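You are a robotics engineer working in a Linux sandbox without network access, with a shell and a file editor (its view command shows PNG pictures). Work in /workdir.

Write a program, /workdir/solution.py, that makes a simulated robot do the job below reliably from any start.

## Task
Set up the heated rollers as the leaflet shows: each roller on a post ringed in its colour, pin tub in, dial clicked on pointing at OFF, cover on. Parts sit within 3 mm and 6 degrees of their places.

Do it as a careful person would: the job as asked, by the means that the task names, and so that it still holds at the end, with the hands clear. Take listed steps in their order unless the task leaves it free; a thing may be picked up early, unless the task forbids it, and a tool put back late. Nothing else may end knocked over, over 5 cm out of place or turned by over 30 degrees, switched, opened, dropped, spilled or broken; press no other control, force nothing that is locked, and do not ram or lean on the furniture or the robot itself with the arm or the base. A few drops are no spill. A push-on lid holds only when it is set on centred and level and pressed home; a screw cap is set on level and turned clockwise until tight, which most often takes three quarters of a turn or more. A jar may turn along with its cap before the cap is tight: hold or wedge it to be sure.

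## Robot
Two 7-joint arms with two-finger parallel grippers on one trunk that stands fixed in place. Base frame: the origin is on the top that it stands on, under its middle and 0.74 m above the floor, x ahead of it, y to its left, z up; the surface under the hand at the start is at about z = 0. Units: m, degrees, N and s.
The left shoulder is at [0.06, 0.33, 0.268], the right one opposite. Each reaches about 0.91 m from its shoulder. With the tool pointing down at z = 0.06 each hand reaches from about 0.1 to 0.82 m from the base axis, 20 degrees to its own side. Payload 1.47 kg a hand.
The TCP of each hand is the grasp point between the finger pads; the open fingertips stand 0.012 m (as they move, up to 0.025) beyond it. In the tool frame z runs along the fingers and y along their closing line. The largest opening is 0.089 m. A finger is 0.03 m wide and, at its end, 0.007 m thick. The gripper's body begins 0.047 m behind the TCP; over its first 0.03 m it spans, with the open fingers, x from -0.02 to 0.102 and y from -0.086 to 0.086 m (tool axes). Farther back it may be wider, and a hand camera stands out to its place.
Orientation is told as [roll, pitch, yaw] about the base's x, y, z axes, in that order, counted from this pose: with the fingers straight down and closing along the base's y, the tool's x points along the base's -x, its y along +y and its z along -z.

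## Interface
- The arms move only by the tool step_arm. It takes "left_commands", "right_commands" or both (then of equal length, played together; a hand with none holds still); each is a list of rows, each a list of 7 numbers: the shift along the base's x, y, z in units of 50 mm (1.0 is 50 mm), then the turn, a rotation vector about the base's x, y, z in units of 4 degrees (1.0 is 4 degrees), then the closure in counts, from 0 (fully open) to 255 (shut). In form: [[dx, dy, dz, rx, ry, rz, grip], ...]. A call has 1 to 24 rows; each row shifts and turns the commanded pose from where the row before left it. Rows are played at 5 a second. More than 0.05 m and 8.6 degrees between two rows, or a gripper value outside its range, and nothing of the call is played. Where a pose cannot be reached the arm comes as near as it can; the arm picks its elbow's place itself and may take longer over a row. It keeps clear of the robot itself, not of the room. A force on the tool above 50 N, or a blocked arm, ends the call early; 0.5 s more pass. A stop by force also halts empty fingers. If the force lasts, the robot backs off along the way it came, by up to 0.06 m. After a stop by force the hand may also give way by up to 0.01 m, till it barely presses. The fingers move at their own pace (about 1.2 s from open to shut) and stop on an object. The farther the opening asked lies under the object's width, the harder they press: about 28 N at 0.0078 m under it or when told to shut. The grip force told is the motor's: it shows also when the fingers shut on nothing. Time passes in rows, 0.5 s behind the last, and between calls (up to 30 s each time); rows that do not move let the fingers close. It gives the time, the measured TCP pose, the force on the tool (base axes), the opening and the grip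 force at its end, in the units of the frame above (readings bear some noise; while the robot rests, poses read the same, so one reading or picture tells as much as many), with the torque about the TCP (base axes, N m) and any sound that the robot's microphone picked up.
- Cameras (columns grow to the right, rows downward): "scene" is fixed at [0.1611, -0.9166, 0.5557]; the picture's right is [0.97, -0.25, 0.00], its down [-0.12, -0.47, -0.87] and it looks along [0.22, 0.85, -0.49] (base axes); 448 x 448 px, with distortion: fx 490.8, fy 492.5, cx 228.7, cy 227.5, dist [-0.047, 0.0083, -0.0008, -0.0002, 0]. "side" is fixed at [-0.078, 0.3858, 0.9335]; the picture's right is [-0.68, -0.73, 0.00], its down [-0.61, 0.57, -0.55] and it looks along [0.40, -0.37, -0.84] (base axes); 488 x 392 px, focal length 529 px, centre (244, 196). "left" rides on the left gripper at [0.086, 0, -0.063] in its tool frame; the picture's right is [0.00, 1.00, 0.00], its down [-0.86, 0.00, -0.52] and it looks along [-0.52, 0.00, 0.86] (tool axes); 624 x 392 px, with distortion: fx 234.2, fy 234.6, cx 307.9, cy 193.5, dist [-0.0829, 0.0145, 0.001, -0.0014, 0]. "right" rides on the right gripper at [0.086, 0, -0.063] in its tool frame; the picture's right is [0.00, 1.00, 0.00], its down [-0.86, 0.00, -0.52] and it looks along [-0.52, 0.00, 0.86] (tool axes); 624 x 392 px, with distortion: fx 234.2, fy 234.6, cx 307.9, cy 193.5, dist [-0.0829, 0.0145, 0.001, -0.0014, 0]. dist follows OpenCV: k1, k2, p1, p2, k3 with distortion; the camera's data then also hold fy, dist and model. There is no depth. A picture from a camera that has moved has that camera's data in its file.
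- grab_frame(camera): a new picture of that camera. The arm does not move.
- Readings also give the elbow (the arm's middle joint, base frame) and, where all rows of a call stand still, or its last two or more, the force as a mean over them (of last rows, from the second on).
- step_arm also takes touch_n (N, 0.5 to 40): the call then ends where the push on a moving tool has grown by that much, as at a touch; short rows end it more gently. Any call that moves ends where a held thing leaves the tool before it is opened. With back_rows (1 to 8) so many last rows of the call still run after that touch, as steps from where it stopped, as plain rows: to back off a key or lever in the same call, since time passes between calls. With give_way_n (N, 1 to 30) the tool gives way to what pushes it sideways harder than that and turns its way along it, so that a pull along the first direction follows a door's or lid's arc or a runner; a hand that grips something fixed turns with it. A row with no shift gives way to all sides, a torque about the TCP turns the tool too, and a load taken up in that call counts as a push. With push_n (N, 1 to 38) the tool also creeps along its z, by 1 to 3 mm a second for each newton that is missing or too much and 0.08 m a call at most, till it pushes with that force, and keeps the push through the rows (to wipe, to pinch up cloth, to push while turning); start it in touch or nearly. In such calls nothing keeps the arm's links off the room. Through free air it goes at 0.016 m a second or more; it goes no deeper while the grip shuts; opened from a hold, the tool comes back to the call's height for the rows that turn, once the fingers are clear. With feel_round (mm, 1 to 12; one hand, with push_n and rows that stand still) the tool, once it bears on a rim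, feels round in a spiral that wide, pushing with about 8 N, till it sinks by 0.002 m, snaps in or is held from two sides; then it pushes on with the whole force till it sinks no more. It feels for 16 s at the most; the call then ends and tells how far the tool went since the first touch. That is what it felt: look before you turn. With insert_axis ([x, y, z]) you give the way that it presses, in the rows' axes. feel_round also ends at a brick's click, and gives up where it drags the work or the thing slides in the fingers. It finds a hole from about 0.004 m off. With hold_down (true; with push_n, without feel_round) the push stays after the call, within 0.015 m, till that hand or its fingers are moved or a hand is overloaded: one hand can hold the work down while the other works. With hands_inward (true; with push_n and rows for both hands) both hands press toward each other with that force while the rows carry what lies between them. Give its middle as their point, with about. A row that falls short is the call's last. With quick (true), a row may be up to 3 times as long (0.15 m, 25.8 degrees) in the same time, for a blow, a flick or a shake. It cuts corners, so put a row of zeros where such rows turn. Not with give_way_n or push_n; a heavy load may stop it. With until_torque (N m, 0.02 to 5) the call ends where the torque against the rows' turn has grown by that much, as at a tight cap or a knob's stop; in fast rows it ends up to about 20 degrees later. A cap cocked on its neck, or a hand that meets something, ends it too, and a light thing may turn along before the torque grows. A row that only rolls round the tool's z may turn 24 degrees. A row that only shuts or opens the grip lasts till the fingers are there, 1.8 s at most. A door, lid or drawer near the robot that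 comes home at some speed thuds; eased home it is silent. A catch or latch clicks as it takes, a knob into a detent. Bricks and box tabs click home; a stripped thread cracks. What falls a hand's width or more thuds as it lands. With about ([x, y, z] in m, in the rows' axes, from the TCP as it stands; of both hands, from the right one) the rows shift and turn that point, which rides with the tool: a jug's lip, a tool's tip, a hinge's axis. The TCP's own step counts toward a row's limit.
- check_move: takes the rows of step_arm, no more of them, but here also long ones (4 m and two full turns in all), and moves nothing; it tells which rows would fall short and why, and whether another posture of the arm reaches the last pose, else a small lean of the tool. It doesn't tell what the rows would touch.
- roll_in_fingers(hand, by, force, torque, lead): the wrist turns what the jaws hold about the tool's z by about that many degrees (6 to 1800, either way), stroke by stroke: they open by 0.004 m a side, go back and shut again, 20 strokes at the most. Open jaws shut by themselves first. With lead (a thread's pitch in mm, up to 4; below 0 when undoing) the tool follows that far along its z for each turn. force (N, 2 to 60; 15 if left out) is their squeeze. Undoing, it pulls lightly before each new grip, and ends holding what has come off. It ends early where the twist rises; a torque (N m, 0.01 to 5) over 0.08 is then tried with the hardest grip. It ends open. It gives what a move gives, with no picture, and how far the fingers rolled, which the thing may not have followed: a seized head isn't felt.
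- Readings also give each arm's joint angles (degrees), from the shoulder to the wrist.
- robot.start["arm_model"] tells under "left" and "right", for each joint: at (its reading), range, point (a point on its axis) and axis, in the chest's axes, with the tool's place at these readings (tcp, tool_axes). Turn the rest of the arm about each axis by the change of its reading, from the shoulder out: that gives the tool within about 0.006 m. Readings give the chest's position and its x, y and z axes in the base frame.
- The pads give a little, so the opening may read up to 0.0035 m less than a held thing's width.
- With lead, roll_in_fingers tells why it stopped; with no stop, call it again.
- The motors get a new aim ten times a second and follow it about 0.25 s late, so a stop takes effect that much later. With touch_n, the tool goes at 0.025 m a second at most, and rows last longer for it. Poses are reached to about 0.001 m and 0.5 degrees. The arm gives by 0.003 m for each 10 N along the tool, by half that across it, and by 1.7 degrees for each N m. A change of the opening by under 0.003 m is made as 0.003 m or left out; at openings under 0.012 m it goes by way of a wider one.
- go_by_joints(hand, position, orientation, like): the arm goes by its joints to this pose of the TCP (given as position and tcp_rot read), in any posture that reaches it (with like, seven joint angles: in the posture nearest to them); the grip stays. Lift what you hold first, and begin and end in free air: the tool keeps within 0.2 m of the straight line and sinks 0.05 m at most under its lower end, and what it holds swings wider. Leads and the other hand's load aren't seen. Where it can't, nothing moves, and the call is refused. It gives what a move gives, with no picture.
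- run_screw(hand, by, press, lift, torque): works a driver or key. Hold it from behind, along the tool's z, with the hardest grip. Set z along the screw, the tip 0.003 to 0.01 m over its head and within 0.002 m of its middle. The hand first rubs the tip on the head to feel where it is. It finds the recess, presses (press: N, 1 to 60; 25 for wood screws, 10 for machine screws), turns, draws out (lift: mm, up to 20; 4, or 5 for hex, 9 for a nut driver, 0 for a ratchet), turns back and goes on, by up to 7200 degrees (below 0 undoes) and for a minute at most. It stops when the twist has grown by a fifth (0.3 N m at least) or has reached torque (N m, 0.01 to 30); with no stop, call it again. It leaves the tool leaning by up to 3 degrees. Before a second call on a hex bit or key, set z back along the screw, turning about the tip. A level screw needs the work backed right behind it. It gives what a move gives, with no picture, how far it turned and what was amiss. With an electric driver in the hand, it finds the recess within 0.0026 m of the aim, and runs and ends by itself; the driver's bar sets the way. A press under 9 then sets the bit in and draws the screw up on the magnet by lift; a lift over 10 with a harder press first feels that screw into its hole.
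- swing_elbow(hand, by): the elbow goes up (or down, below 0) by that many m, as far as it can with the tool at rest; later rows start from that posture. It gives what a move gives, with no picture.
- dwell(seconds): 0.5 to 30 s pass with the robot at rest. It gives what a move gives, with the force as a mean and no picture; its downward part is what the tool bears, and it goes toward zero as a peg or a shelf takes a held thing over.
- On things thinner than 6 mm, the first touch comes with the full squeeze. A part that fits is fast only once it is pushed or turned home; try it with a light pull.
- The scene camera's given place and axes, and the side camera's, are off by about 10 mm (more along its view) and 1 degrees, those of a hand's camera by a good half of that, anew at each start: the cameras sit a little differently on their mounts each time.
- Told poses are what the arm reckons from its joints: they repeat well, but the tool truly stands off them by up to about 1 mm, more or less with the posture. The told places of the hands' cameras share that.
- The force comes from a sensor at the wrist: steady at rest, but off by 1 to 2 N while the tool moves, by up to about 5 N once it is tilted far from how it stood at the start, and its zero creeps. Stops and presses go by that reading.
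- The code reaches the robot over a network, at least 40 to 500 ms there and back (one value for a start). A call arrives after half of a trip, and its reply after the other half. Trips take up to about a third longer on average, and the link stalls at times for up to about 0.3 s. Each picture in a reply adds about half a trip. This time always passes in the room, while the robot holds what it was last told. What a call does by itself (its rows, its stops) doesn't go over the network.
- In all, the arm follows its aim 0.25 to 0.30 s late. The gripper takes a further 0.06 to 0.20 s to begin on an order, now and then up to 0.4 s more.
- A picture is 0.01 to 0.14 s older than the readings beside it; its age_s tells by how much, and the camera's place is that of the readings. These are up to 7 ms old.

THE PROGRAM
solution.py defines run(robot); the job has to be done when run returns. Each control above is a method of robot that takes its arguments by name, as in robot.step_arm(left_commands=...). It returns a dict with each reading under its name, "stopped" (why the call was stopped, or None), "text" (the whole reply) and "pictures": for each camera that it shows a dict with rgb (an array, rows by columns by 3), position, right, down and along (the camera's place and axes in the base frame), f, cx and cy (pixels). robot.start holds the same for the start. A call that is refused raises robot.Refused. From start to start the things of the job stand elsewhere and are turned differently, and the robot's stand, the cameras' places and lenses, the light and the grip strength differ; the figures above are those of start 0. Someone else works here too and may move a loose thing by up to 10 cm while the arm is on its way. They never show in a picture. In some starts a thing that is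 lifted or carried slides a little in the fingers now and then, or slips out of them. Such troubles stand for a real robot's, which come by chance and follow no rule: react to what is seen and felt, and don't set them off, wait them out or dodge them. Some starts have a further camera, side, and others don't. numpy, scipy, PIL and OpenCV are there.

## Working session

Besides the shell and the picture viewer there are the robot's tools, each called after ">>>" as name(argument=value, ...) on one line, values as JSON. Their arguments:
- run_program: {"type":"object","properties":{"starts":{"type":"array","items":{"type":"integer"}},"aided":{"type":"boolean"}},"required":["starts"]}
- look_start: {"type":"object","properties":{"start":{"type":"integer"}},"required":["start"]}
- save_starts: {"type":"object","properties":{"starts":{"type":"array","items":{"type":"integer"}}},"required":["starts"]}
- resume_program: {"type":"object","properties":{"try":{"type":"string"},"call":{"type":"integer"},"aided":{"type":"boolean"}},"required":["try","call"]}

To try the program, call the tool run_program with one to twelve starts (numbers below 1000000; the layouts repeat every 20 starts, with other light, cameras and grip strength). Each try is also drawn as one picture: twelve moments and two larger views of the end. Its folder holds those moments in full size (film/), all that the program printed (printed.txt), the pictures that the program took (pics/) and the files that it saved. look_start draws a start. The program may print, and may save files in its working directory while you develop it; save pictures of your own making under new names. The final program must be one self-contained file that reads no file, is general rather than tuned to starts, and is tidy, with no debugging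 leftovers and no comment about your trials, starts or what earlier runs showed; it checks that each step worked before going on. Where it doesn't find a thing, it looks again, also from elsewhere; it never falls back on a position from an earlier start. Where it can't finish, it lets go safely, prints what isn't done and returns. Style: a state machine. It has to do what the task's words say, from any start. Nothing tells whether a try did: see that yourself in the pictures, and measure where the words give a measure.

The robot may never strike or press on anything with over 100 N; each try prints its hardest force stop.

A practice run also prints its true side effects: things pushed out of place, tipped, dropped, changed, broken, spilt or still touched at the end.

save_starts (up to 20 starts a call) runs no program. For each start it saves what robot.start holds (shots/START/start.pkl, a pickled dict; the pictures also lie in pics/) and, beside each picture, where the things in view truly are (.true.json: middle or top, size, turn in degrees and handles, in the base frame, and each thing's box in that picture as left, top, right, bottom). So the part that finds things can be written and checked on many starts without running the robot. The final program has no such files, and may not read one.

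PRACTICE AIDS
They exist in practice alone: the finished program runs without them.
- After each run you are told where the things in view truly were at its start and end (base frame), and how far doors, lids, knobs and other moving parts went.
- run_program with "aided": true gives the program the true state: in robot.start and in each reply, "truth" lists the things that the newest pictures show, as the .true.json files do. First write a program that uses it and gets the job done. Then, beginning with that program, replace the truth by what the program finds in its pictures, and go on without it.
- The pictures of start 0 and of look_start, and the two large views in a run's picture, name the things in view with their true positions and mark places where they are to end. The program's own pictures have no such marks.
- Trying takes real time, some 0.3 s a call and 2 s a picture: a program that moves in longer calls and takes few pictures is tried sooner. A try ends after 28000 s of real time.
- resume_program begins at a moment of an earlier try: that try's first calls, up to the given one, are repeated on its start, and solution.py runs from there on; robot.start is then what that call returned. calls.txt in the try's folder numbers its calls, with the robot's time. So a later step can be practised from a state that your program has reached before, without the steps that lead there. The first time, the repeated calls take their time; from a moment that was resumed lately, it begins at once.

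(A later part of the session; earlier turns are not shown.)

>>> run_program(starts=[503,504,507,508,510,512,513,514,515,518,519,525], aided=true)

```text
start 503: the program ran to its end; ended at 1818 s after 1043 calls; force stops 0; side effects: none; picture: runs/027_start503/film.png
truly, at the start (base frame, m): roller heater middle [0.262, -0.154, 0.051], turned -4.0 degrees; pink hair roller middle [0.422, 0.25, 0.042], turned -90.0 degrees; pink hair roller middle [0.362, 0.144, 0.042], turned 2.0 degrees; pink hair roller middle [0.178, 0.252, 0.019], turned -91.0 degrees; purple hair roller middle [0.422, 0.184, 0.042], turned -90.0 degrees; purple hair roller middle [0.387, 0.051, 0.042], turned -67.0 degrees; purple hair roller middle [0.258, 0.184, 0.042], turned -90.0 degrees; purple hair roller middle [0.261, 0.071, 0.042], turned 3.0 degrees; teal hair roller middle [0.412, 0.137, 0.042], turned 75.0 degrees; teal hair roller middle [0.33, 0.261, 0.042], turned -41.0 degrees; teal hair roller middle [0.32, 0.05, 0.042], turned 31.0 degrees; teal hair roller middle [0.348, 0.208, 0.042], turned 147.0 degrees; pin tub middle [0.243, -0.457, 0.033], turned -168.0 degrees; roller cover middle [0.399, -0.501, 0.065], turned -90.0 degrees; heat dial middle [0.267, -0.56, 0.017], turned -56.0 degrees; roller board middle [0.34, 0.151, 0.004], turned -90.0 degrees
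truly, at the end (base frame, m): roller heater middle [0.262, -0.154, 0.051], turned -4.0 degrees; pink hair roller middle [0.154, -0.092, 0.084], turned -130.0 degrees; pink hair roller middle [0.223, -0.096, 0.084], turned -8.0 degrees; pink hair roller middle [0.293, -0.1, 0.084], turned 116.0 degrees; purple hair roller middle [0.191, -0.152, 0.084], turned -133.0 degrees; purple hair roller middle [0.136, -0.149, 0.084], turned 55.0 degrees; purple hair roller middle [0.247, -0.156, 0.084], turned -131.0 degrees; purple hair roller middle [0.304, -0.159, 0.084], turned -52.0 degrees; teal hair roller middle [0.188, -0.208, 0.084], turned -84.0 degrees; teal hair roller middle [0.244, -0.212, 0.084], turned -127.0 degrees; teal hair roller middle [0.132, -0.205, 0.084], turned -132.0 degrees; teal hair roller middle [0.301, -0.215, 0.084], turned 106.0 degrees; pin tub middle [0.388, -0.11, 0.067], turned -156.0 degrees; roller cover middle [0.221, -0.152, 0.099], turned -4.0 degrees; heat dial middle [0.382, -0.212, 0.051], turned -3.0 degrees; pink t-shirt middle [0.388, 0.431, 0.048], its own corners (two of the hem, then the upper outer ends) [[0.38, 0.525, 0.008], [0.407, 0.421, 0.006], [0.259, 0.511, 0.016], [0.448, 0.5, 0.005]], the middle of its top edge [0.355, 0.32, 0.008], 12% lying open
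approach: the pink roller is no longer where it was
carry: the right hand did not arrive (stopped in row 4 (right hand): the held thing left the tool; the commanded pose is now the measured one)
choose_harder: no pin tub is to be seen
choose_harder: no pin tub is to be seen
choose_harder: no pin tub is to be seen
choose_harder: no pin tub is to be seen
survey: need at least one array to concatenate
choose_harder: no pin tub is to be seen
choose_harder: no pin tub is to be seen
choose_harder: no dial can be reached
carry: the right hand did not arrive (stopped in row 5 (right hand): the held thing left the tool; the commanded pose is now the measured one)
The heated rollers are set up.

start 504: the program ran to its end; ended at 1079 s after 587 calls; force stops 0; side effects: none; picture: runs/027_start504/film.png
truly, at the start (base frame, m): roller heater middle [0.275, -0.138, 0.051], turned 0.0 degrees; pink hair roller middle [0.499, 0.291, 0.019], turned 88.0 degrees; pink hair roller middle [0.322, 0.182, 0.042], turned -37.0 degrees; pink hair roller middle [0.189, 0.281, 0.019], turned -84.0 degrees; purple hair roller middle [0.392, 0.241, 0.042], turned 44.0 degrees; purple hair roller middle [0.422, 0.102, 0.042], turned -90.0 degrees; purple hair roller middle [0.258, 0.234, 0.042], turned -90.0 degrees; purple hair roller middle [0.167, 0.09, 0.034], turned -83.0 degrees; teal hair roller middle [0.399, 0.178, 0.042], turned -113.0 degrees; teal hair roller middle [0.324, 0.301, 0.042], turned -130.0 degrees; teal hair roller middle [0.356, 0.083, 0.042], turned 123.0 degrees; teal hair roller middle [0.31, 0.252, 0.042], turned 100.0 degrees; pin tub middle [0.244, -0.396, 0.033], turned -172.0 degrees; roller cover middle [0.399, -0.451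, 0.065], turned -90.0 degrees; heat dial middle [0.236, -0.555, 0.017], turned 116.0 degrees; roller board middle [0.34, 0.201, 0.004], turned -90.0 degrees
truly, at the end (base frame, m): roller heater middle [0.275, -0.138, 0.051], turned 0.0 degrees; pink hair roller middle [0.233, -0.082, 0.084], turned -163.0 degrees; pink hair roller middle [0.163, -0.081, 0.084], turned -39.0 degrees; pink hair roller middle [0.303, -0.081, 0.084], turned -61.0 degrees; purple hair roller middle [0.261, -0.14, 0.084], turned -41.0 degrees; purple hair roller middle [0.149, -0.14, 0.084], turned -72.0 degrees; purple hair roller middle [0.317, -0.139, 0.084], turned -69.0 degrees; purple hair roller middle [0.205, -0.14, 0.084], turned -62.0 degrees; teal hair roller middle [0.204, -0.196, 0.084], turned -52.0 degrees; teal hair roller middle [0.26, -0.196, 0.084], turned -140.0 degrees; teal hair roller middle [0.148, -0.195, 0.084], turned 118.0 degrees; teal hair roller middle [0.317, -0.196, 0.084], turned 117.0 degrees; pin tub middle [0.399, -0.086, 0.067], turned -119.0 degrees; roller cover middle [0.233, -0.137, 0.099], turned 0.0 degrees; heat dial middle [0.398, -0.188, 0.051], turned -1.0 degrees; pink t-shirt middle [0.388, 0.481, 0.048], its own corners (two of the hem, then the upper outer ends) [[0.38, 0.575, 0.008], [0.407, 0.471, 0.006], [0.259, 0.561, 0.016], [0.448, 0.55, 0.005]], the middle of its top edge [0.356, 0.37, 0.008], 12% lying open
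carry: the right hand did not arrive (stopped in row 5 (right hand): the held thing left the tool; the commanded pose is now the measured one)
The heated rollers are set up.

start 507: the program ran to its end; ended at 1101 s after 1239 calls; force stops 0; side effects: none; picture: runs/027_start507/film.png
truly, at the start (base frame, m): roller heater middle [0.256, 0.04, 0.051], turned -90.0 degrees; pink hair roller middle [0.422, 0.45, 0.042], turned -90.0 degrees; pink hair roller middle [0.34, 0.318, 0.042], turned -90.0 degrees; pink hair roller middle [0.273, 0.435, 0.042], turned -92.0 degrees; purple hair roller middle [0.429, 0.395, 0.042], turned -173.0 degrees; purple hair roller middle [0.427, 0.23, 0.042], turned 20.0 degrees; purple hair roller middle [0.258, 0.384, 0.042], turned -90.0 degrees; purple hair roller middle [0.125, 0.251, 0.034], turned -55.0 degrees; teal hair roller middle [0.398, 0.333, 0.042], turned -81.0 degrees; teal hair roller middle [0.34, 0.45, 0.042], turned -90.0 degrees; teal hair roller middle [0.346, 0.273, 0.042], turned 86.0 degrees; teal hair roller middle [0.35, 0.388, 0.042], turned 127.0 degrees; pin tub middle [0.208, -0.186, 0.031], turned -110.0 degrees; roller cover middle [0.399, -0.301, 0.065], turned -90.0 degrees; heat dial middle [0.26, -0.365, 0.017], turned -164.0 degrees; roller set leaflet middle [0.602, 0.06, 0.133], turned -85.0 degrees
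truly, at the end (base frame, m): roller heater middle [0.256, 0.04, 0.051], turned -90.0 degrees; pink hair roller middle [0.312, 0.012, 0.084], turned -118.0 degrees; pink hair roller middle [0.312, 0.082, 0.084], turned -170.0 degrees; pink hair roller middle [0.311, 0.152, 0.084], turned -137.0 degrees; purple hair roller middle [0.253, 0.166, 0.084], turned 173.0 degrees; purple hair roller middle [0.254, 0.109, 0.084], turned 20.0 degrees; purple hair roller middle [0.254, 0.053, 0.084], turned -91.0 degrees; purple hair roller middle [0.255, -0.002, 0.084], turned -87.0 degrees; teal hair roller middle [0.199, -0.003, 0.084], turned 157.0 degrees; teal hair roller middle [0.198, 0.053, 0.084], turned -123.0 degrees; teal hair roller middle [0.197, 0.166, 0.084], turned 123.0 degrees; teal hair roller middle [0.198, 0.109, 0.084], turned 118.0 degrees; pin tub middle [0.31, -0.084, 0.067], turned -168.0 degrees; roller cover middle [0.256, 0.082, 0.099], turned -90.0 degrees; heat dial middle [0.207, -0.085, 0.051], turned -91.0 degrees; pink t-shirt middle [0.388, 0.631, 0.048], its own corners (two of the hem, then the upper outer ends) [[0.38, 0.725, 0.008], [0.407, 0.621, 0.006], [0.259, 0.711, 0.016], [0.448, 0.7, 0.005]], the middle of its top edge [0.356, 0.52, 0.008], 12% lying open
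The heated rollers are set up.

start 508: the program ran to its end; ended at 915 s after 528 calls; force stops 0; side effects: none; picture: runs/027_start508/film.png
truly, at the start (base frame, m): roller heater middle [0.338, -0.185, 0.051], turned -88.0 degrees; pink hair roller middle [0.403, 0.257, 0.042], turned 5.0 degrees; pink hair roller middle [0.358, 0.102, 0.042], turned 1.0 degrees; pink hair roller middle [0.283, 0.251, 0.042], turned 75.0 degrees; purple hair roller middle [0.496, 0.199, 0.016], turned -100.0 degrees; purple hair roller middle [0.424, 0.085, 0.042], turned -128.0 degrees; purple hair roller middle [0.191, 0.197, 0.016], turned 90.0 degrees; purple hair roller middle [0.2, 0.089, 0.034], turned -175.0 degrees; teal hair roller middle [0.438, 0.135, 0.042], turned 5.0 degrees; teal hair roller middle [0.34, 0.25, 0.042], turned -90.0 degrees; teal hair roller middle [0.354, 0.053, 0.042], turned 144.0 degrees; teal hair roller middle [0.356, 0.173, 0.042], turned -36.0 degrees; pin tub middle [0.24, -0.476, 0.033], turned -78.0 degrees; roller cover middle [0.399, -0.501, 0.065], turned -90.0 degrees; heat dial middle [0.241, -0.557, 0.017], turned 18.0 degrees; roller board middle [0.34, 0.151, 0.004], turned -90.0 degrees
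truly, at the end (base frame, m): roller heater middle [0.338, -0.185, 0.051], turned -88.0 degrees; pink hair roller middle [0.393, -0.141, 0.084], turned -62.0 degrees; pink hair roller middle [0.395, -0.211, 0.084], turned -83.0 degrees; pink hair roller middle [0.39, -0.071, 0.084], turned 90.0 degrees; purple hair roller middle [0.337, -0.227, 0.084], turned -128.0 degrees; purple hair roller middle [0.334, -0.116, 0.084], turned -139.0 degrees; purple hair roller middle [0.336, -0.171, 0.084], turned -102.0 degrees; purple hair roller middle [0.331, -0.059, 0.084], turned -174.0 degrees; teal hair roller middle [0.275, -0.062, 0.084], turned -49.0 degrees; teal hair roller middle [0.279, -0.174, 0.084], turned -93.0 degrees; teal hair roller middle [0.281, -0.229, 0.084], turned 147.0 degrees; teal hair roller middle [0.277, -0.117, 0.084], turned -51.0 degrees; pin tub middle [0.394, -0.308, 0.067], turned -28.0 degrees; roller cover middle [0.337, -0.144, 0.099], turned -88.0 degrees; heat dial middle [0.293, -0.311, 0.051], turned -87.0 degrees; pink t-shirt middle [0.388, 0.431, 0.048], its own corners (two of the hem, then the upper outer ends) [[0.38, 0.525, 0.008], [0.407, 0.421, 0.006], [0.259, 0.511, 0.016], [0.448, 0.5, 0.005]], the middle of its top edge [0.355, 0.32, 0.008], 12% lying open
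The heated rollers are set up.

start 510: the program ran to its end; ended at 955 s after 587 calls; force stops 0; side effects: none; picture: runs/027_start510/film.png
truly, at the start (base frame, m): roller heater middle [0.29, -0.125, 0.051], turned -90.0 degrees; pink hair roller middle [0.443, 0.313, 0.019], turned 98.0 degrees; pink hair roller middle [0.29, 0.168, 0.042], turned -90.0 degrees; pink hair roller middle [0.237, 0.318, 0.042], turned -66.0 degrees; purple hair roller middle [0.372, 0.234, 0.042], turned -90.0 degrees; purple hair roller middle [0.34, 0.103, 0.042], turned 0.0 degrees; purple hair roller middle [0.256, 0.222, 0.042], turned 166.0 degrees; purple hair roller middle [0.134, 0.086, 0.016], turned 92.0 degrees; teal hair roller middle [0.366, 0.155, 0.042], turned -16.0 degrees; teal hair roller middle [0.29, 0.3, 0.042], turned -90.0 degrees; teal hair roller middle [0.283, 0.059, 0.038], turned -41.0 degrees; teal hair roller middle [0.31, 0.23, 0.042], turned -24.0 degrees; pin tub middle [0.194, -0.365, 0.033], turned -3.0 degrees; roller cover middle [0.349, -0.451, 0.065], turned -90.0 degrees; heat dial middle [0.212, -0.493, 0.017], turned -57.0 degrees; roller set leaflet middle [0.552, -0.076, 0.133], turned -93.0 degrees
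truly, at the end (base frame, m): roller heater middle [0.29, -0.125, 0.051], turned -90.0 degrees; pink hair roller middle [0.346, -0.153, 0.084], turned 149.0 degrees; pink hair roller middle [0.346, -0.084, 0.084], turned -122.0 degrees; pink hair roller middle [0.346, -0.013, 0.084], turned -112.0 degrees; purple hair roller middle [0.288, 0.001, 0.084], turned -179.0 degrees; purple hair roller middle [0.288, -0.112, 0.084], turned -4.0 degrees; purple hair roller middle [0.288, -0.055, 0.084], turned -177.0 degrees; purple hair roller middle [0.288, -0.167, 0.084], turned 93.0 degrees; teal hair roller middle [0.232, -0.055, 0.084], turned -55.0 degrees; teal hair roller middle [0.232, -0.111, 0.084], turned 167.0 degrees; teal hair roller middle [0.232, -0.167, 0.084], turned -170.0 degrees; teal hair roller middle [0.232, 0.001, 0.084], turned -31.0 degrees; pin tub middle [0.343, -0.249, 0.067], turned -35.0 degrees; roller cover middle [0.29, -0.084, 0.099], turned -90.0 degrees; heat dial middle [0.24, -0.249, 0.051], turned -90.0 degrees; pink t-shirt middle [0.338, 0.481, 0.048], its own corners (two of the hem, then the upper outer ends) [[0.33, 0.575, 0.008], [0.357, 0.471, 0.006], [0.209, 0.561, 0.016], [0.398, 0.55, 0.005]], the middle of its top edge [0.306, 0.37, 0.008], 12% lying open
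carry: the right hand did not arrive (stopped in row 5 (right hand): the held thing left the tool; the commanded pose is now the measured one)
The heated rollers are set up.

start 512: the program ran to its end; ended at 913 s after 551 calls; force stops 0; side effects: none; picture: runs/027_start512/film.png
truly, at the start (base frame, m): roller heater middle [0.34, -0.128, 0.051], turned -95.0 degrees; pink hair roller middle [0.422, 0.3, 0.042], turned -90.0 degrees; pink hair roller middle [0.343, 0.186, 0.042], turned 74.0 degrees; pink hair roller middle [0.258, 0.3, 0.042], turned -90.0 degrees; purple hair roller middle [0.454, 0.224, 0.042], turned 26.0 degrees; purple hair roller middle [0.499, 0.085, 0.016], turned -90.0 degrees; purple hair roller middle [0.304, 0.246, 0.042], turned 11.0 degrees; purple hair roller middle [0.195, 0.153, 0.034], turned -168.0 degrees; teal hair roller middle [0.409, 0.163, 0.042], turned -38.0 degrees; teal hair roller middle [0.32, 0.315, 0.042], turned 135.0 degrees; teal hair roller middle [0.34, 0.102, 0.042], turned -90.0 degrees; teal hair roller middle [0.375, 0.241, 0.042], turned 166.0 degrees; pin tub middle [0.245, -0.386, 0.033], turned -90.0 degrees; roller cover middle [0.399, -0.458, 0.065], turned -90.0 degrees; heat dial middle [0.26, -0.486, 0.017], turned -98.0 degrees; roller board middle [0.34, 0.201, 0.004], turned -90.0 degrees
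truly, at the end (base frame, m): roller heater middle [0.34, -0.128, 0.051], turned -95.0 degrees; pink hair roller middle [0.394, -0.161, 0.084], turned -80.0 degrees; pink hair roller middle [0.4, -0.091, 0.084], turned 80.0 degrees; pink hair roller middle [0.406, -0.021, 0.084], turned -129.0 degrees; purple hair roller middle [0.35, -0.002, 0.084], turned -33.0 degrees; purple hair roller middle [0.334, -0.17, 0.084], turned 31.0 degrees; purple hair roller middle [0.339, -0.113, 0.084], turned -76.0 degrees; purple hair roller middle [0.344, -0.057, 0.084], turned -178.0 degrees; teal hair roller middle [0.294, 0.003, 0.084], turned -64.0 degrees; teal hair roller middle [0.289, -0.053, 0.084], turned 58.0 degrees; teal hair roller middle [0.279, -0.164, 0.084], turned -82.0 degrees; teal hair roller middle [0.284, -0.108, 0.084], turned 111.0 degrees; pin tub middle [0.381, -0.256, 0.067], turned -98.0 degrees; roller cover middle [0.344, -0.087, 0.099], turned -95.0 degrees; heat dial middle [0.279, -0.247, 0.051], turned -95.0 degrees; pink t-shirt middle [0.388, 0.481, 0.048], its own corners (two of the hem, then the upper outer ends) [[0.38, 0.575, 0.008], [0.407, 0.471, 0.006], [0.259, 0.561, 0.016], [0.448, 0.55, 0.005]], the middle of its top edge [0.356, 0.37, 0.008], 12% lying open
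grasp: the fingers met something on their way to the pink roller
The heated rollers are set up.

start 513: the program ran to its end; ended at 947 s after 539 calls; force stops 0; side effects: none; picture: runs/027_start513/film.png
truly, at the start (base frame, m): roller heater middle [0.282, -0.067, 0.051], turned 3.0 degrees; pink hair roller middle [0.392, 0.363, 0.042], turned 148.0 degrees; pink hair roller middle [0.34, 0.218, 0.042], turned -90.0 degrees; pink hair roller middle [0.238, 0.365, 0.042], turned -143.0 degrees; purple hair roller middle [0.407, 0.282, 0.042], turned 95.0 degrees; purple hair roller middle [0.451, 0.161, 0.042], turned 108.0 degrees; purple hair roller middle [0.258, 0.284, 0.042], turned -90.0 degrees; purple hair roller middle [0.151, 0.143, 0.034], turned -30.0 degrees; teal hair roller middle [0.498, 0.227, 0.012], turned 93.0 degrees; teal hair roller middle [0.315, 0.369, 0.042], turned -122.0 degrees; teal hair roller middle [0.375, 0.169, 0.042], turned -91.0 degrees; teal hair roller middle [0.317, 0.288, 0.042], turned -91.0 degrees; pin tub middle [0.236, -0.363, 0.033], turned 171.0 degrees; roller cover middle [0.399, -0.401, 0.065], turned -90.0 degrees; heat dial middle [0.272, -0.456, 0.017], turned -8.0 degrees; roller set leaflet middle [0.613, -0.084, 0.133], turned -91.0 degrees
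truly, at the end (base frame, m): roller heater middle [0.282, -0.067, 0.051], turned 3.0 degrees; pink hair roller middle [0.237, -0.014, 0.084], turned 113.0 degrees; pink hair roller middle [0.307, -0.01, 0.084], turned -146.0 degrees; pink hair roller middle [0.167, -0.017, 0.084], turned -123.0 degrees; purple hair roller middle [0.268, -0.07, 0.084], turned 94.0 degrees; purple hair roller middle [0.156, -0.076, 0.084], turned 39.0 degrees; purple hair roller middle [0.212, -0.073, 0.084], turned -56.0 degrees; purple hair roller middle [0.324, -0.067, 0.084], turned -19.0 degrees; teal hair roller middle [0.327, -0.123, 0.084], turned -172.0 degrees; teal hair roller middle [0.159, -0.132, 0.084], turned -71.0 degrees; teal hair roller middle [0.271, -0.126, 0.084], turned -158.0 degrees; teal hair roller middle [0.215, -0.129, 0.084], turned -94.0 degrees; pin tub middle [0.403, -0.008, 0.067], turned -105.0 degrees; roller cover middle [0.241, -0.069, 0.099], turned 3.0 degrees; heat dial middle [0.408, -0.11, 0.051], turned 4.0 degrees; pink t-shirt middle [0.388, 0.531, 0.048], its own corners (two of the hem, then the upper outer ends) [[0.38, 0.625, 0.008], [0.407, 0.521, 0.006], [0.259, 0.611, 0.016], [0.448, 0.6, 0.005]], the middle of its top edge [0.356, 0.42, 0.008], 12% lying open
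The heated rollers are set up.

start 514: the program ran to its end; ended at 790 s after 517 calls; force stops 0; side effects: none; picture: runs/027_start514/film.png
truly, at the start (base frame, m): roller heater middle [0.236, -0.073, 0.051], turned -95.0 degrees; pink hair roller middle [0.349, 0.349, 0.042], turned 149.0 degrees; pink hair roller middle [0.317, 0.219, 0.042], turned -9.0 degrees; pink hair roller middle [0.208, 0.35, 0.042], turned -90.0 degrees; purple hair roller middle [0.447, 0.291, 0.016], turned -86.0 degrees; purple hair roller middle [0.337, 0.157, 0.042], turned -127.0 degrees; purple hair roller middle [0.208, 0.284, 0.042], turned -90.0 degrees; purple hair roller middle [0.104, 0.151, 0.034], turned -166.0 degrees; teal hair roller middle [0.372, 0.218, 0.042], turned -90.0 degrees; teal hair roller middle [0.289, 0.387, 0.04], turned -80.0 degrees; teal hair roller middle [0.256, 0.141, 0.042], turned -10.0 degrees; teal hair roller middle [0.278, 0.308, 0.042], turned -122.0 degrees; pin tub middle [0.173, -0.383, 0.033], turned 129.0 degrees; roller cover middle [0.349, -0.401, 0.065], turned -90.0 degrees; heat dial middle [0.17, -0.456, 0.017], turned -101.0 degrees; roller set leaflet middle [0.558, -0.036, 0.133], turned -91.0 degrees
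truly, at the end (base frame, m): roller heater middle [0.236, -0.073, 0.051], turned -95.0 degrees; pink hair roller middle [0.295, -0.036, 0.084], turned 92.0 degrees; pink hair roller middle [0.29, -0.106, 0.084], turned -78.0 degrees; pink hair roller middle [0.301, 0.034, 0.084], turned -147.0 degrees; purple hair roller middle [0.231, -0.115, 0.084], turned 28.0 degrees; purple hair roller middle [0.236, -0.059, 0.084], turned -163.0 degrees; purple hair roller middle [0.245, 0.053, 0.084], turned -146.0 degrees; purple hair roller middle [0.24, -0.003, 0.084], turned -177.0 degrees; teal hair roller middle [0.189, 0.058, 0.084], turned -93.0 degrees; teal hair roller middle [0.175, -0.109, 0.084], turned 5.0 degrees; teal hair roller middle [0.18, -0.054, 0.084], turned -13.0 degrees; teal hair roller middle [0.184, 0.002, 0.084], turned -170.0 degrees; pin tub middle [0.278, -0.201, 0.067], turned 158.0 degrees; roller cover middle [0.24, -0.032, 0.099], turned -95.0 degrees; heat dial middle [0.175, -0.192, 0.051], turned -94.0 degrees; pink t-shirt middle [0.338, 0.531, 0.048], its own corners (two of the hem, then the upper outer ends) [[0.329, 0.625, 0.008], [0.357, 0.521, 0.006], [0.209, 0.612, 0.016], [0.397, 0.6, 0.005]], the middle of its top edge [0.305, 0.421, 0.008], 12% lying open
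The heated rollers are set up.

start 515: the program ran to its end; ended at 964 s after 619 calls; force stops 0; side effects: none; picture: runs/027_start515/film.png
truly, at the start (base frame, m): roller heater middle [0.299, -0.07, 0.051], turned -177.0 degrees; pink hair roller middle [0.422, 0.35, 0.042], turned -90.0 degrees; pink hair roller middle [0.34, 0.218, 0.042], turned -90.0 degrees; pink hair roller middle [0.258, 0.35, 0.042], turned -90.0 degrees; purple hair roller middle [0.422, 0.284, 0.042], turned -90.0 degrees; purple hair roller middle [0.437, 0.077, 0.016], turned -149.0 degrees; purple hair roller middle [0.258, 0.284, 0.042], turned -90.0 degrees; purple hair roller middle [0.258, 0.152, 0.042], turned -90.0 degrees; teal hair roller middle [0.451, 0.222, 0.042], turned -43.0 degrees; teal hair roller middle [0.34, 0.35, 0.042], turned -90.0 degrees; teal hair roller middle [0.328, 0.127, 0.042], turned 70.0 degrees; teal hair roller middle [0.344, 0.266, 0.042], turned -1.0 degrees; pin tub middle [0.223, -0.318, 0.033], turned -47.0 degrees; roller cover middle [0.451, -0.413, 0.065], turned 175.0 degrees; heat dial middle [0.234, -0.496, 0.017], turned 46.0 degrees; roller set leaflet middle [0.603, -0.049, 0.133], turned -90.0 degrees
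truly, at the end (base frame, m): roller heater middle [0.299, -0.07, 0.051], turned -177.0 degrees; pink hair roller middle [0.344, -0.124, 0.084], turned -142.0 degrees; pink hair roller middle [0.274, -0.128, 0.084], turned -128.0 degrees; pink hair roller middle [0.414, -0.12, 0.084], turned -145.0 degrees; purple hair roller middle [0.424, -0.062, 0.084], turned -160.0 degrees; purple hair roller middle [0.257, -0.071, 0.084], turned -56.0 degrees; purple hair roller middle [0.369, -0.064, 0.084], turned -87.0 degrees; purple hair roller middle [0.313, -0.067, 0.084], turned -142.0 degrees; teal hair roller middle [0.254, -0.015, 0.084], turned -123.0 degrees; teal hair roller middle [0.366, -0.009, 0.084], turned -150.0 degrees; teal hair roller middle [0.31, -0.012, 0.084], turned 49.0 degrees; teal hair roller middle [0.421, -0.005, 0.084], turned -6.0 degrees; pin tub middle [0.179, -0.13, 0.067], turned -13.0 degrees; roller cover middle [0.342, -0.067, 0.099], turned -177.0 degrees; heat dial middle [0.172, -0.028, 0.051], turned -175.0 degrees; pink t-shirt middle [0.388, 0.531, 0.048], its own corners (two of the hem, then the upper outer ends) [[0.379, 0.625, 0.008], [0.407, 0.521, 0.006], [0.259, 0.612, 0.016], [0.447, 0.6, 0.005]], the middle of its top edge [0.355, 0.421, 0.008], 12% lying open
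insert: the cover does not go home
The heated rollers are set up.

start 518: the program ran to its end; ended at 983 s after 598 calls; force stops 0; side effects: none; picture: runs/027_start518/film.png
truly, at the start (base frame, m): roller heater middle [0.278, 0.033, 0.051], turned 158.0 degrees; pink hair roller middle [0.448, 0.436, 0.042], turned -15.0 degrees; pink hair roller middle [0.316, 0.337, 0.042], turned 87.0 degrees; pink hair roller middle [0.276, 0.467, 0.042], turned 153.0 degrees; purple hair roller middle [0.422, 0.384, 0.042], turned -90.0 degrees; purple hair roller middle [0.422, 0.252, 0.042], turned -90.0 degrees; purple hair roller middle [0.258, 0.384, 0.042], turned -90.0 degrees; purple hair roller middle [0.187, 0.284, 0.016], turned -84.0 degrees; teal hair roller middle [0.422, 0.318, 0.042], turned -90.0 degrees; teal hair roller middle [0.34, 0.45, 0.042], turned -90.0 degrees; teal hair roller middle [0.31, 0.188, 0.012], turned -177.0 degrees; teal hair roller middle [0.35, 0.393, 0.042], turned 38.0 degrees; pin tub middle [0.26, -0.179, 0.033], turned 171.0 degrees; roller cover middle [0.399, -0.301, 0.065], turned -90.0 degrees; heat dial middle [0.232, -0.271, 0.017], turned 164.0 degrees; pink t-shirt middle [0.388, 0.631, 0.048], its own corners (two of the hem, then the upper outer ends) [[0.38, 0.725, 0.008], [0.407, 0.621, 0.006], [0.259, 0.711, 0.016], [0.448, 0.7, 0.005]], the middle of its top edge [0.356, 0.52, 0.008], 12% lying open
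truly, at the end (base frame, m): roller heater middle [0.278, 0.033, 0.051], turned 158.0 degrees; pink hair roller middle [0.361, -0.06, 0.084], turned -75.0 degrees; pink hair roller middle [0.231, -0.008, 0.084], turned 26.0 degrees; pink hair roller middle [0.296, -0.035, 0.084], turned 81.0 degrees; purple hair roller middle [0.344, 0.009, 0.084], turned -100.0 degrees; purple hair roller middle [0.292, 0.03, 0.084], turned -155.0 degrees; purple hair roller middle [0.395, -0.011, 0.084], turned -143.0 degrees; purple hair roller middle [0.239, 0.051, 0.084], turned 29.0 degrees; teal hair roller middle [0.312, 0.082, 0.084], turned -102.0 degrees; teal hair roller middle [0.416, 0.041, 0.084], turned -94.0 degrees; teal hair roller middle [0.259, 0.103, 0.084], turned 179.0 degrees; teal hair roller middle [0.364, 0.061, 0.084], turned 25.0 degrees; pin tub middle [0.144, 0.03, 0.067], turned -142.0 degrees; roller cover middle [0.318, 0.018, 0.099], turned -22.0 degrees; heat dial middle [0.181, 0.125, 0.051], turned 158.0 degrees; pink t-shirt middle [0.388, 0.631, 0.048], its own corners (two of the hem, then the upper outer ends) [[0.38, 0.725, 0.008], [0.407, 0.621, 0.006], [0.259, 0.711, 0.016], [0.448, 0.7, 0.005]], the middle of its top edge [0.356, 0.52, 0.008], 12% lying open
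approach: the pink roller is no longer where it was
The heated rollers are set up.

start 519: the program ran to its end; ended at 728 s after 493 calls; force stops 0; side effects: none; picture: runs/027_start519/film.png
truly, at the start (base frame, m): roller heater middle [0.386, 0.026, 0.051], turned 92.0 degrees; pink hair roller middle [0.422, 0.45, 0.042], turned -90.0 degrees; pink hair roller middle [0.331, 0.311, 0.042], turned 53.0 degrees; pink hair roller middle [0.287, 0.456, 0.042], turned 1.0 degrees; purple hair roller middle [0.402, 0.339, 0.042], turned -19.0 degrees; purple hair roller middle [0.448, 0.263, 0.042], turned 112.0 degrees; purple hair roller middle [0.258, 0.384, 0.042], turned -90.0 degrees; purple hair roller middle [0.243, 0.27, 0.042], turned 47.0 degrees; teal hair roller middle [0.497, 0.319, 0.012], turned -84.0 degrees; teal hair roller middle [0.34, 0.45, 0.042], turned -90.0 degrees; teal hair roller middle [0.316, 0.24, 0.042], turned -170.0 degrees; teal hair roller middle [0.324, 0.407, 0.042], turned -30.0 degrees; pin tub middle [0.223, -0.178, 0.033], turned 149.0 degrees; roller cover middle [0.399, -0.301, 0.065], turned -90.0 degrees; heat dial middle [0.247, -0.343, 0.017], turned -43.0 degrees; roller set leaflet middle [0.61, 0.025, 0.133], turned -90.0 degrees
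truly, at the end (base frame, m): roller heater middle [0.386, 0.026, 0.051], turned 92.0 degrees; pink hair roller middle [0.335, -0.089, 0.084], turned -177.0 degrees; pink hair roller middle [0.329, 0.051, 0.084], turned 46.0 degrees; pink hair roller middle [0.332, -0.019, 0.084], turned -92.0 degrees; purple hair roller middle [0.389, 0.012, 0.084], turned -27.0 degrees; purple hair roller middle [0.387, 0.068, 0.084], turned 92.0 degrees; purple hair roller middle [0.394, -0.1, 0.084], turned -150.0 degrees; purple hair roller middle [0.392, -0.044, 0.084], turned 77.0 degrees; teal hair roller middle [0.443, 0.071, 0.084], turned 163.0 degrees; teal hair roller middle [0.45, -0.097, 0.084], turned 162.0 degrees; teal hair roller middle [0.445, 0.014, 0.084], turned -155.0 degrees; teal hair roller middle [0.447, -0.041, 0.084], turned -81.0 degrees; pin tub middle [0.329, 0.147, 0.067], turned 173.0 degrees; roller cover middle [0.389, -0.017, 0.099], turned -87.0 degrees; heat dial middle [0.431, 0.152, 0.051], turned 93.0 degrees; pink t-shirt middle [0.388, 0.631, 0.048], its own corners (two of the hem, then the upper outer ends) [[0.379, 0.725, 0.008], [0.407, 0.621, 0.006], [0.259, 0.712, 0.016], [0.447, 0.7, 0.005]], the middle of its top edge [0.355, 0.521, 0.008], 12% lying open
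The heated rollers are set up.

start 525: the program ran to its end; ended at 977 s after 569 calls; force stops 0; side effects: none; picture: runs/027_start525/film.png
truly, at the start (base frame, m): roller heater middle [0.282, -0.145, 0.051], turned -7.0 degrees; pink hair roller middle [0.422, 0.3, 0.042], turned -90.0 degrees; pink hair roller middle [0.374, 0.164, 0.042], turned -94.0 degrees; pink hair roller middle [0.191, 0.33, 0.019], turned 69.0 degrees; purple hair roller middle [0.491, 0.232, 0.016], turned -90.0 degrees; purple hair roller middle [0.492, 0.116, 0.016], turned -89.0 degrees; purple hair roller middle [0.246, 0.247, 0.042], turned 17.0 degrees; purple hair roller middle [0.136, 0.15, 0.034], turned -85.0 degrees; teal hair roller middle [0.422, 0.168, 0.042], turned -90.0 degrees; teal hair roller middle [0.306, 0.273, 0.042], turned -18.0 degrees; teal hair roller middle [0.314, 0.09, 0.042], turned -156.0 degrees; teal hair roller middle [0.314, 0.222, 0.042], turned 87.0 degrees; pin tub middle [0.245, -0.381, 0.033], turned -90.0 degrees; roller cover middle [0.399, -0.451, 0.065], turned -90.0 degrees; heat dial middle [0.211, -0.551, 0.015], turned 90.0 degrees; roller set leaflet middle [0.61, -0.125, 0.133], turned -90.0 degrees
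truly, at the end (base frame, m): roller heater middle [0.282, -0.145, 0.051], turned -7.0 degrees; pink hair roller middle [0.179, -0.075, 0.084], turned 146.0 degrees; pink hair roller middle [0.248, -0.084, 0.084], turned -155.0 degrees; pink hair roller middle [0.317, -0.093, 0.084], turned 26.0 degrees; purple hair roller middle [0.268, -0.146, 0.084], turned 64.0 degrees; purple hair roller middle [0.324, -0.153, 0.084], turned 133.0 degrees; purple hair roller middle [0.212, -0.138, 0.084], turned -27.0 degrees; purple hair roller middle [0.157, -0.131, 0.084], turned -36.0 degrees; teal hair roller middle [0.206, -0.193, 0.084], turned -161.0 degrees; teal hair roller middle [0.262, -0.201, 0.084], turned -108.0 degrees; teal hair roller middle [0.15, -0.187, 0.084], turned 148.0 degrees; teal hair roller middle [0.317, -0.208, 0.084], turned 113.0 degrees; pin tub middle [0.413, -0.109, 0.067], turned -69.0 degrees; roller cover middle [0.242, -0.14, 0.099], turned -7.0 degrees; heat dial middle [0.399, -0.211, 0.051], turned -8.0 degrees; pink t-shirt middle [0.388, 0.481, 0.048], its own corners (two of the hem, then the upper outer ends) [[0.379, 0.575, 0.008], [0.407, 0.471, 0.006], [0.259, 0.562, 0.016], [0.447, 0.55, 0.005]], the middle of its top edge [0.355, 0.371, 0.008], 12% lying open
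The heated rollers are set up.
```

```bash
cd /workdir; for d in runs/027_*; do echo $d $(grep -c BAD $d/log.txt) $(grep -ho 'pin  [0-9.]*/.*' $d/log.txt) $(grep -h '\] point' $d/log.txt | sed 's/.* \([-0-9.]*\) *\]$/\1/' | tr '\n' ' '); done; grep 'TROUBLE\|FOUND\|PLAN [pd]i[na][ l]\|STATE survey\|examine \[' runs/027_start503/log.txt | cut -c1-260 | tail -45
```

```text
runs/027_start503 0 pin 0.5/0/0 | dial 0.7/0/1 | cove 1.6/0/0 clicked True troubles 11 -0.0483
runs/027_start504 0 pin 0.9/0/0 | dial 0.3/0/-1 | cove 1.1/0/0 clicked True troubles 1 -0.8919
runs/027_start507 0 pin 1.7/0/0 | dial 1.5/0/-1 | cove 0.8/0/0 clicked True troubles 0 -1.0296
runs/027_start508 0 pin 2.5/0/0 | dial 1.1/0/1 | cove 1.7/0/0 clicked True troubles 0 -0.2098
runs/027_start510 0 pin 1.5/0/0 | dial 1.1/0/0 | cove 1.6/0/0 clicked True troubles 1
runs/027_start512 0 pin 0.9/0/0 | dial 1.0/0/0 | cove 1.4/0/0 clicked True troubles 1 0.4802
runs/027_start513 0 pin 1.1/0/0 | dial 0.4/0/1 | cove 1.6/0/0 clicked True troubles 0 1.3507
runs/027_start514 0 pin 1.2/0/0 | dial 1.0/0/1 | cove 1.5/0/0 clicked True troubles 0 -0.0321
runs/027_start515 0 pin 1.0/0/0 | dial 1.5/0/2 | cove 0.9/0/0 clicked True troubles 1 1.3319
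runs/027_start518 0 pin 0.6/0/0 | dial 1.0/0/0 | cove 0.9/0/0 clicked True troubles 1 -0.3775
runs/027_start519 0 pin 0.5/0/0 | dial 1.0/0/1 | cove 1.4/0/1 clicked True troubles 0
runs/027_start525 0 pin 2.4/0/0 | dial 1.6/0/-1 | cove 2.3/0/0 clicked True troubles 0 0.3502
[1] STATE survey s002
[83] FOUND [('pink', [0.212, 0.249, 0.019], 90, np.False_), ('pink', [0.422, 0.249, 0.008], 0, np.True_), ('pink', [0.362, 0.143, 0.008], 0, np.True_), ('purp', [0.258, 0.183, 0.008], 0, np.True_), ('purp', [0.261, 0.07, 0.008], 0, np.True_), ('purp', [0.387, 
[190] examine [ 0.51 -0.51] [np.float64(0.98), np.float64(0.86)]
[559] TROUBLE the pink roller is no longer where it was
[564] STATE survey s078
[618] FOUND [('pink', [0.478, 0.213, 0.027], 90, np.False_), ('teal', [0.32, 0.049, 0.008], 0, np.True_), ('pin ', [0.243, -0.457, 0.008], 0, np.True_), ('dial', [0.267, -0.56, 0.008], 0, np.True_), ('cove', [0.399, -0.501, 0.008], 0, True)]
[643] examine [ 0.52 -0.52] [np.float64(0.93), np.float64(0.96)]
[809] PLAN pin tub [ 0.2428 -0.4571  0.008 ] tilt 0 right phi 15 cost 1.2 seat  [-26. -39.   0. 152.  -8.  79. 150.]
[828] TROUBLE the right hand did not arrive (stopped in row 4 (right hand): the held thing left the tool; the commanded pose is now the measured one)
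[831] STATE survey s102
[887] FOUND [('dial', [0.268, -0.56, 0.008], 0, np.True_), ('cove', [0.399, -0.501, 0.008], 0, True)]
[887] TROUBLE no pin tub is to be seen
[912] STATE survey s106
[970] FOUND [('dial', [0.537, -0.286, 0.026], 103, np.False_), ('cove', [0.399, -0.501, 0.008], 0, True)]
[970] TROUBLE no pin tub is to be seen
[1002] STATE survey s110
[1056] FOUND [('dial', [0.267, -0.56, 0.008], 0, np.True_), ('cove', [0.399, -0.501, 0.008], 0, True)]
[1056] TROUBLE no pin tub is to be seen
[1084] STATE survey s114
[1137] FOUND [('dial', [0.267, -0.56, 0.008], 0, np.True_), ('cove', [0.399, -0.501, 0.008], 0, True)]
[1137] TROUBLE no pin tub is to be seen
[1163] STATE survey s118
[1222] TROUBLE need at least one array to concatenate
[1226] STATE survey s120
[1276] FOUND [('dial', [0.268, -0.56, 0.008], 0, np.True_), ('cove', [0.399, -0.501, 0.008], 0, True)]
[1276] TROUBLE no pin tub is to be seen
[1299] STATE survey s124
[1349] FOUND [('dial', [0.267, -0.56, 0.008], 0, np.False_), ('cove', [0.399, -0.501, 0.008], 0, True)]
[1349] TROUBLE no pin tub is to be seen
[1376] STATE survey s128
[1433] FOUND [('pin ', [0.256, -0.486, 0.008], 0, np.True_), ('dial', [0.534, -0.052, 0.054], 99, np.False_), ('cove', [0.399, -0.501, 0.008], 0, True)]
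[1433] PLAN pin tub [ 0.256  -0.4864  0.008 ] tilt 0 right phi 0 cost 1.3 seat  [-39. -45.  -0. 157.  -0.  68. -14.]
[1499] examine [-0.11  0.07] [np.float64(0.46), np.float64(0.42)]
[1502] examine [ 0.21 -0.24] [np.float64(0.51), np.float64(0.49)]
[1504] examine [-0.07  0.12] [np.float64(0.49), np.float64(0.51)]
[1508] TROUBLE no dial can be reached
[1512] STATE survey s141
[1572] FOUND [('dial', [0.267, -0.56, 0.008], 0, np.True_), ('cove', [0.399, -0.501, 0.008], 0, True)]
[1572] PLAN dial [ 0.2675 -0.5598  0.008 ] tilt 0 right phi 0 cost 1.5 seat  [-48. -29.  -0. 152.  -0.  57. 127.]
[1680] TROUBLE the right hand did not arrive (stopped in row 5 (right hand): the held thing left the tool; the commanded pose is now the measured one)
[1685] STATE survey s158
[1745] FOUND [('cove', [0.4, -0.5, 0.008], 0, True)]
```

```bash
cd /workdir; awk '/PLAN cover/{f=1} f{print}' runs/027_start515/log.txt | grep -v 'go_b\|seated?' | sed 's/stopped in row \([0-9]*\) ([a-z ]*): the force on the tool changed.*/TOUCH \1/; s/; the commanded pose.*//' | cut -c1-230 | head -90
```

```text
[718] PLAN cover [ 0.4523 -0.4131  0.0081] tilt 0 right phi 0 cost 0.3 seat  [-12. -15.  -0. 125.   0.  70.  -7.]
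[718] STATE approach s108
[722]   step r 1  [0.2851, -0.09, 0.2428] [-7.4, 19.2, 139.5] F [0.4, -0.3, -0.3] w 0.0271   
[726]   step r 4  [0.4524, -0.4121, 0.1733] [0.0, 0.0, 175.1] F [0.4, -0.2, -0.2] w 0.0271   
[727] LOOK 80 right look
[727] refit sup 0.77 [60] [-1.4162 -0.107  -0.0929] [-0.0022 -0.0028  0.058 ] ev 9.0
[727] STATE grasp s109
[729]   step r 1  [0.4515, -0.4134, 0.1735] [0.0, 0.1, 175.1] F [0.3, -0.2, -0.1] w 0.0271   
[732]   step r 13 {'touch_n': 4} [0.4513, -0.4136, 0.1238] [0.0, 0.0, 175.1] F [0.2, -0.2, -0.2] w 0.0271   
[733]   step r 1  [0.4512, -0.4136, 0.124] [0.0, 0.0, 175.6] F [-0.8, 0.2, 0.5] w 0.018   
[733] STATE carry s110
[735]   step r 5  [0.4509, -0.4132, 0.1737] [0.0, 0.0, 175.6] F [0.2, -0.2, -3.5] w 0.018   
[737]   step r 4  [0.4514, -0.4134, 0.2704] [0.0, 0.0, 175.6] F [0.4, -0.2, -3.5] w 0.018   
[740] STATE align s111
[742]   step r 2  [0.3423, -0.0678, 0.2439] [-0.1, 0.0, -176.7] F [0.2, -0.5, -3.1] w 0.018   
[743] LOOK 81 right look
[743] hold [10] [22] [-0.1 -0.2  0.1] [ 0.  -0.1  0. ]
[743] TRUEHOLD cove before [-0.7  0.1  9.5] after [-0.7 -0.2  9.4] tilt true 0 before 0 after 0 SLIDE
[743] heater sup 0.71 [178] [0.5842 0.0125 0.1462] [-0.0026 -0.0155 -0.0032]
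[746]   step r 5  [0.3427, -0.0669, 0.1741] [-0.1, 0.0, -176.7] F [0.4, 0.0, -3.5] w 0.018   
[746] LOOK 82 right look
[746] hold [14] [21] [ 0.1 -0.3  0.6] [ 0.  -0.4  0. ]
[746] TRUEHOLD cove before [-0.  -0.2  9.2] after [-0.5 -0.5  8.6] tilt true 0 before 0 after 1 SLIDE
[746] heater sup 0.49 [113] [-0.9486 -0.0985  0.1418] [ 0.0043 -0.0032 -0.0211]
[748]   step r 1  [0.3426, -0.067, 0.1716] [0.5, -0.5, -176.7] F [0.4, -0.2, -3.4] w 0.018   
[748] STATE insert s112
[750]   step r 9 {'touch_n': 12} [0.3423, -0.0679, 0.1672] [0.1, 0.0, -176.8] F [-0.8, -0.6, -1.5] w 0.018  TOUCH 9
[750] height 0.00866130843389229
[767]   step r 3 {'push_n': 10, 'feel_round': 5, 'insert_axis': [0, 0, -1]} [0.3403, -0.069, 0.1664] [-0.2, -0.1, -176.9] F [-3.3, 2.3, 3.9] w 0.018   {'the right tool went since the first touch': [-0.0021, -0.0011, -0.0011]}
[767] height 0.007861308433892295
[768]   step r 3  [0.3406, -0.0713, 0.1697] [-0.6, -0.3, -176.7] F [0.1, 2.1, -4.5] w 0.018   
[768] STATE align s113
[769]   step r 1  [0.3428, -0.0681, 0.1756] [0.5, -0.4, -176.9] F [0.1, -0.4, -3.6] w 0.018   
[770] LOOK 83 right look
[770] hold [14] [21] [-0.1 -0.1  0.2] [ 0.  -0.2  0. ]
[770] TRUEHOLD cove before [-0.5 -1.   7.7] after [-0.6 -1.   7.4] tilt true 0 before 0 after 1 SLIDE
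[770] heater sup 0.51 [115] [ 0.099  -0.1978  0.0495] [ 0.0012 -0.0037 -0.0217]
[772]   step r 1  [0.3425, -0.068, 0.1724] [0.0, -0.8, -176.9] F [0.2, -0.2, -3.4] w 0.018   
[772] STATE insert s114
[774]   step r 9 {'touch_n': 12} [0.3419, -0.0674, 0.1663] [0.0, -0.4, -176.9] F [-1.1, -1.1, -0.4] w 0.018  TOUCH 9
[774] height 0.0075306345357553095
[790]   step r 3 {'push_n': 10, 'feel_round': 5, 'insert_axis': [0, 0, -1]} [0.3398, -0.0672, 0.1655] [0.0, -0.3, -176.7] F [1.3, -0.4, -1.9] w 0.018  stopped in row 3 (right hand): it sank and bears again, or is held from two sid
[790] height 0.006730634535755314
[792]   step r 3  [0.3397, -0.0665, 0.1748] [0.0, -0.3, -176.8] F [0.2, -0.3, -3.4] w 0.018   
[792] STATE align s115
[793]   step r 1  [0.3426, -0.0688, 0.1748] [0.0, -0.9, -176.7] F [0.1, -0.4, -3.5] w 0.018   
[794] LOOK 84 right look
[794] hold [16] [21] [-0.3  0.3  0.1] [ 0.  -0.1 -0. ]
[794] TRUEHOLD cove before [-0.5 -0.5  6.4] after [-0.3 -0.2  6.3] tilt true 0 before 0 after 0 SLIDE
[794] heater sup 0.53 [114] [-0.1149  0.187   0.0282] [ 0.0012 -0.0037  0.0071]
[795]   step r 1  [0.343, -0.0676, 0.172] [0.1, -0.9, -176.7] F [0.1, -0.5, -3.6] w 0.018   
[795] STATE insert s116
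[797]   step r 9 {'touch_n': 12} [0.3421, -0.0677, 0.1657] [0.1, -0.4, -176.7] F [0.3, -0.4, -3.1] w 0.018  TOUCH 9
[797] height 0.006812457128885063
[815]   step r 3 {'push_n': 10, 'feel_round': 5, 'insert_axis': [0, 0, -1]} [0.3406, -0.0694, 0.1646] [-0.1, 0.2, -177.0] F [0.8, -2.0, 6.7] w 0.018   {'the right tool went since the first touch': [-0.0018, -0.0016, -0.0009]}
[815] height 0.005712457128885073
[816]   step r 3  [0.3393, -0.0693, 0.1698] [-0.2, 0.5, -177.3] F [3.0, -0.5, -4.7] w 0.018   
[816] TROUBLE the cover does not go home
[816] STATE recover s117
[819]   step r 5  [0.3393, -0.0699, 0.2207] [-0.1, -0.1, -177.9] F [0.3, -0.5, -3.6] w 0.018   
[820]   step r 2  [0.3402, -0.0694, 0.2749] [-0.1, 0.3, -177.4] F [0.3, -0.5, -3.4] w 0.018   
[820] STATE put_back s118
[820] STATE carry s119
[823] STATE set_aside s120
[825]   step r 4  [0.4522, -0.4125, 0.1756] [0.1, -0.7, 175.0] F [0.1, -0.4, -3.0] w 0.018   
[826] LOOK 85 right look
[826] hold [12] [19] [0.2 0.  0. ] [ 0. -0. -0.]
[826] TRUEHOLD cove before [ 0.  -0.7  5.3] after [-0.1 -0.7  5.3] tilt true 1 before 0 after 0 SLIDE
[827]   step r 1  [0.4519, -0.4136, 0.1745] [0.1, -0.7, 175.0] F [0.3, -0.4, -3.3] w 0.018   
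[830]   step r 14 {'touch_n': 3} [0.4522, -0.4134, 0.1315] [0.1, -0.7, 175.5] F [0.3, 0.0, -2.4] w 0.018  TOUCH 14
[830] STATE release s121
[832]   step r 1  [0.4523, -0.4135, 0.1316] [0.1, -0.7, 175.5] F [0.4, -0.2, -0.3] w 0.0276   
[834]   step r 5  [0.4521, -0.4131, 0.1817] [0.1, -0.7, 175.5] F [0.4, -0.5, 0.0] w 0.0276   
[834] STATE survey s122
[838] LOOK 86 right look
[846] LOOK 87 right look
[849] LOOK 88 right look
[853] LOOK 89 right look
[858] LOOK 90 right look
[858] heater [ 0.2998 -0.0705 -0.    ] [-0.9983 -0.058 ] 0.9906735751295337 [-0.0001 -0.0038  0.0192 -0.0027 -0.0043 -0.0008]
[862] LOOK 91 right look
[865] LOOK 92 right look
[868] LOOK 93 right look
[873] LOOK 94 right look
[879]   step l 1  [0.4324, 0.4585, 0.3133] [14.8, 20.1, 155.2] F [-0.1, 0.3, 0.0] w 0.0415   
[879] LOOK 95 left look
[883] LOOK 96 left look
[887] LOOK 97 left look
[892] LOOK 98 left look
[892] FOUND [('cove', [0.451, -0.413, 0.008], 0, True)]
```

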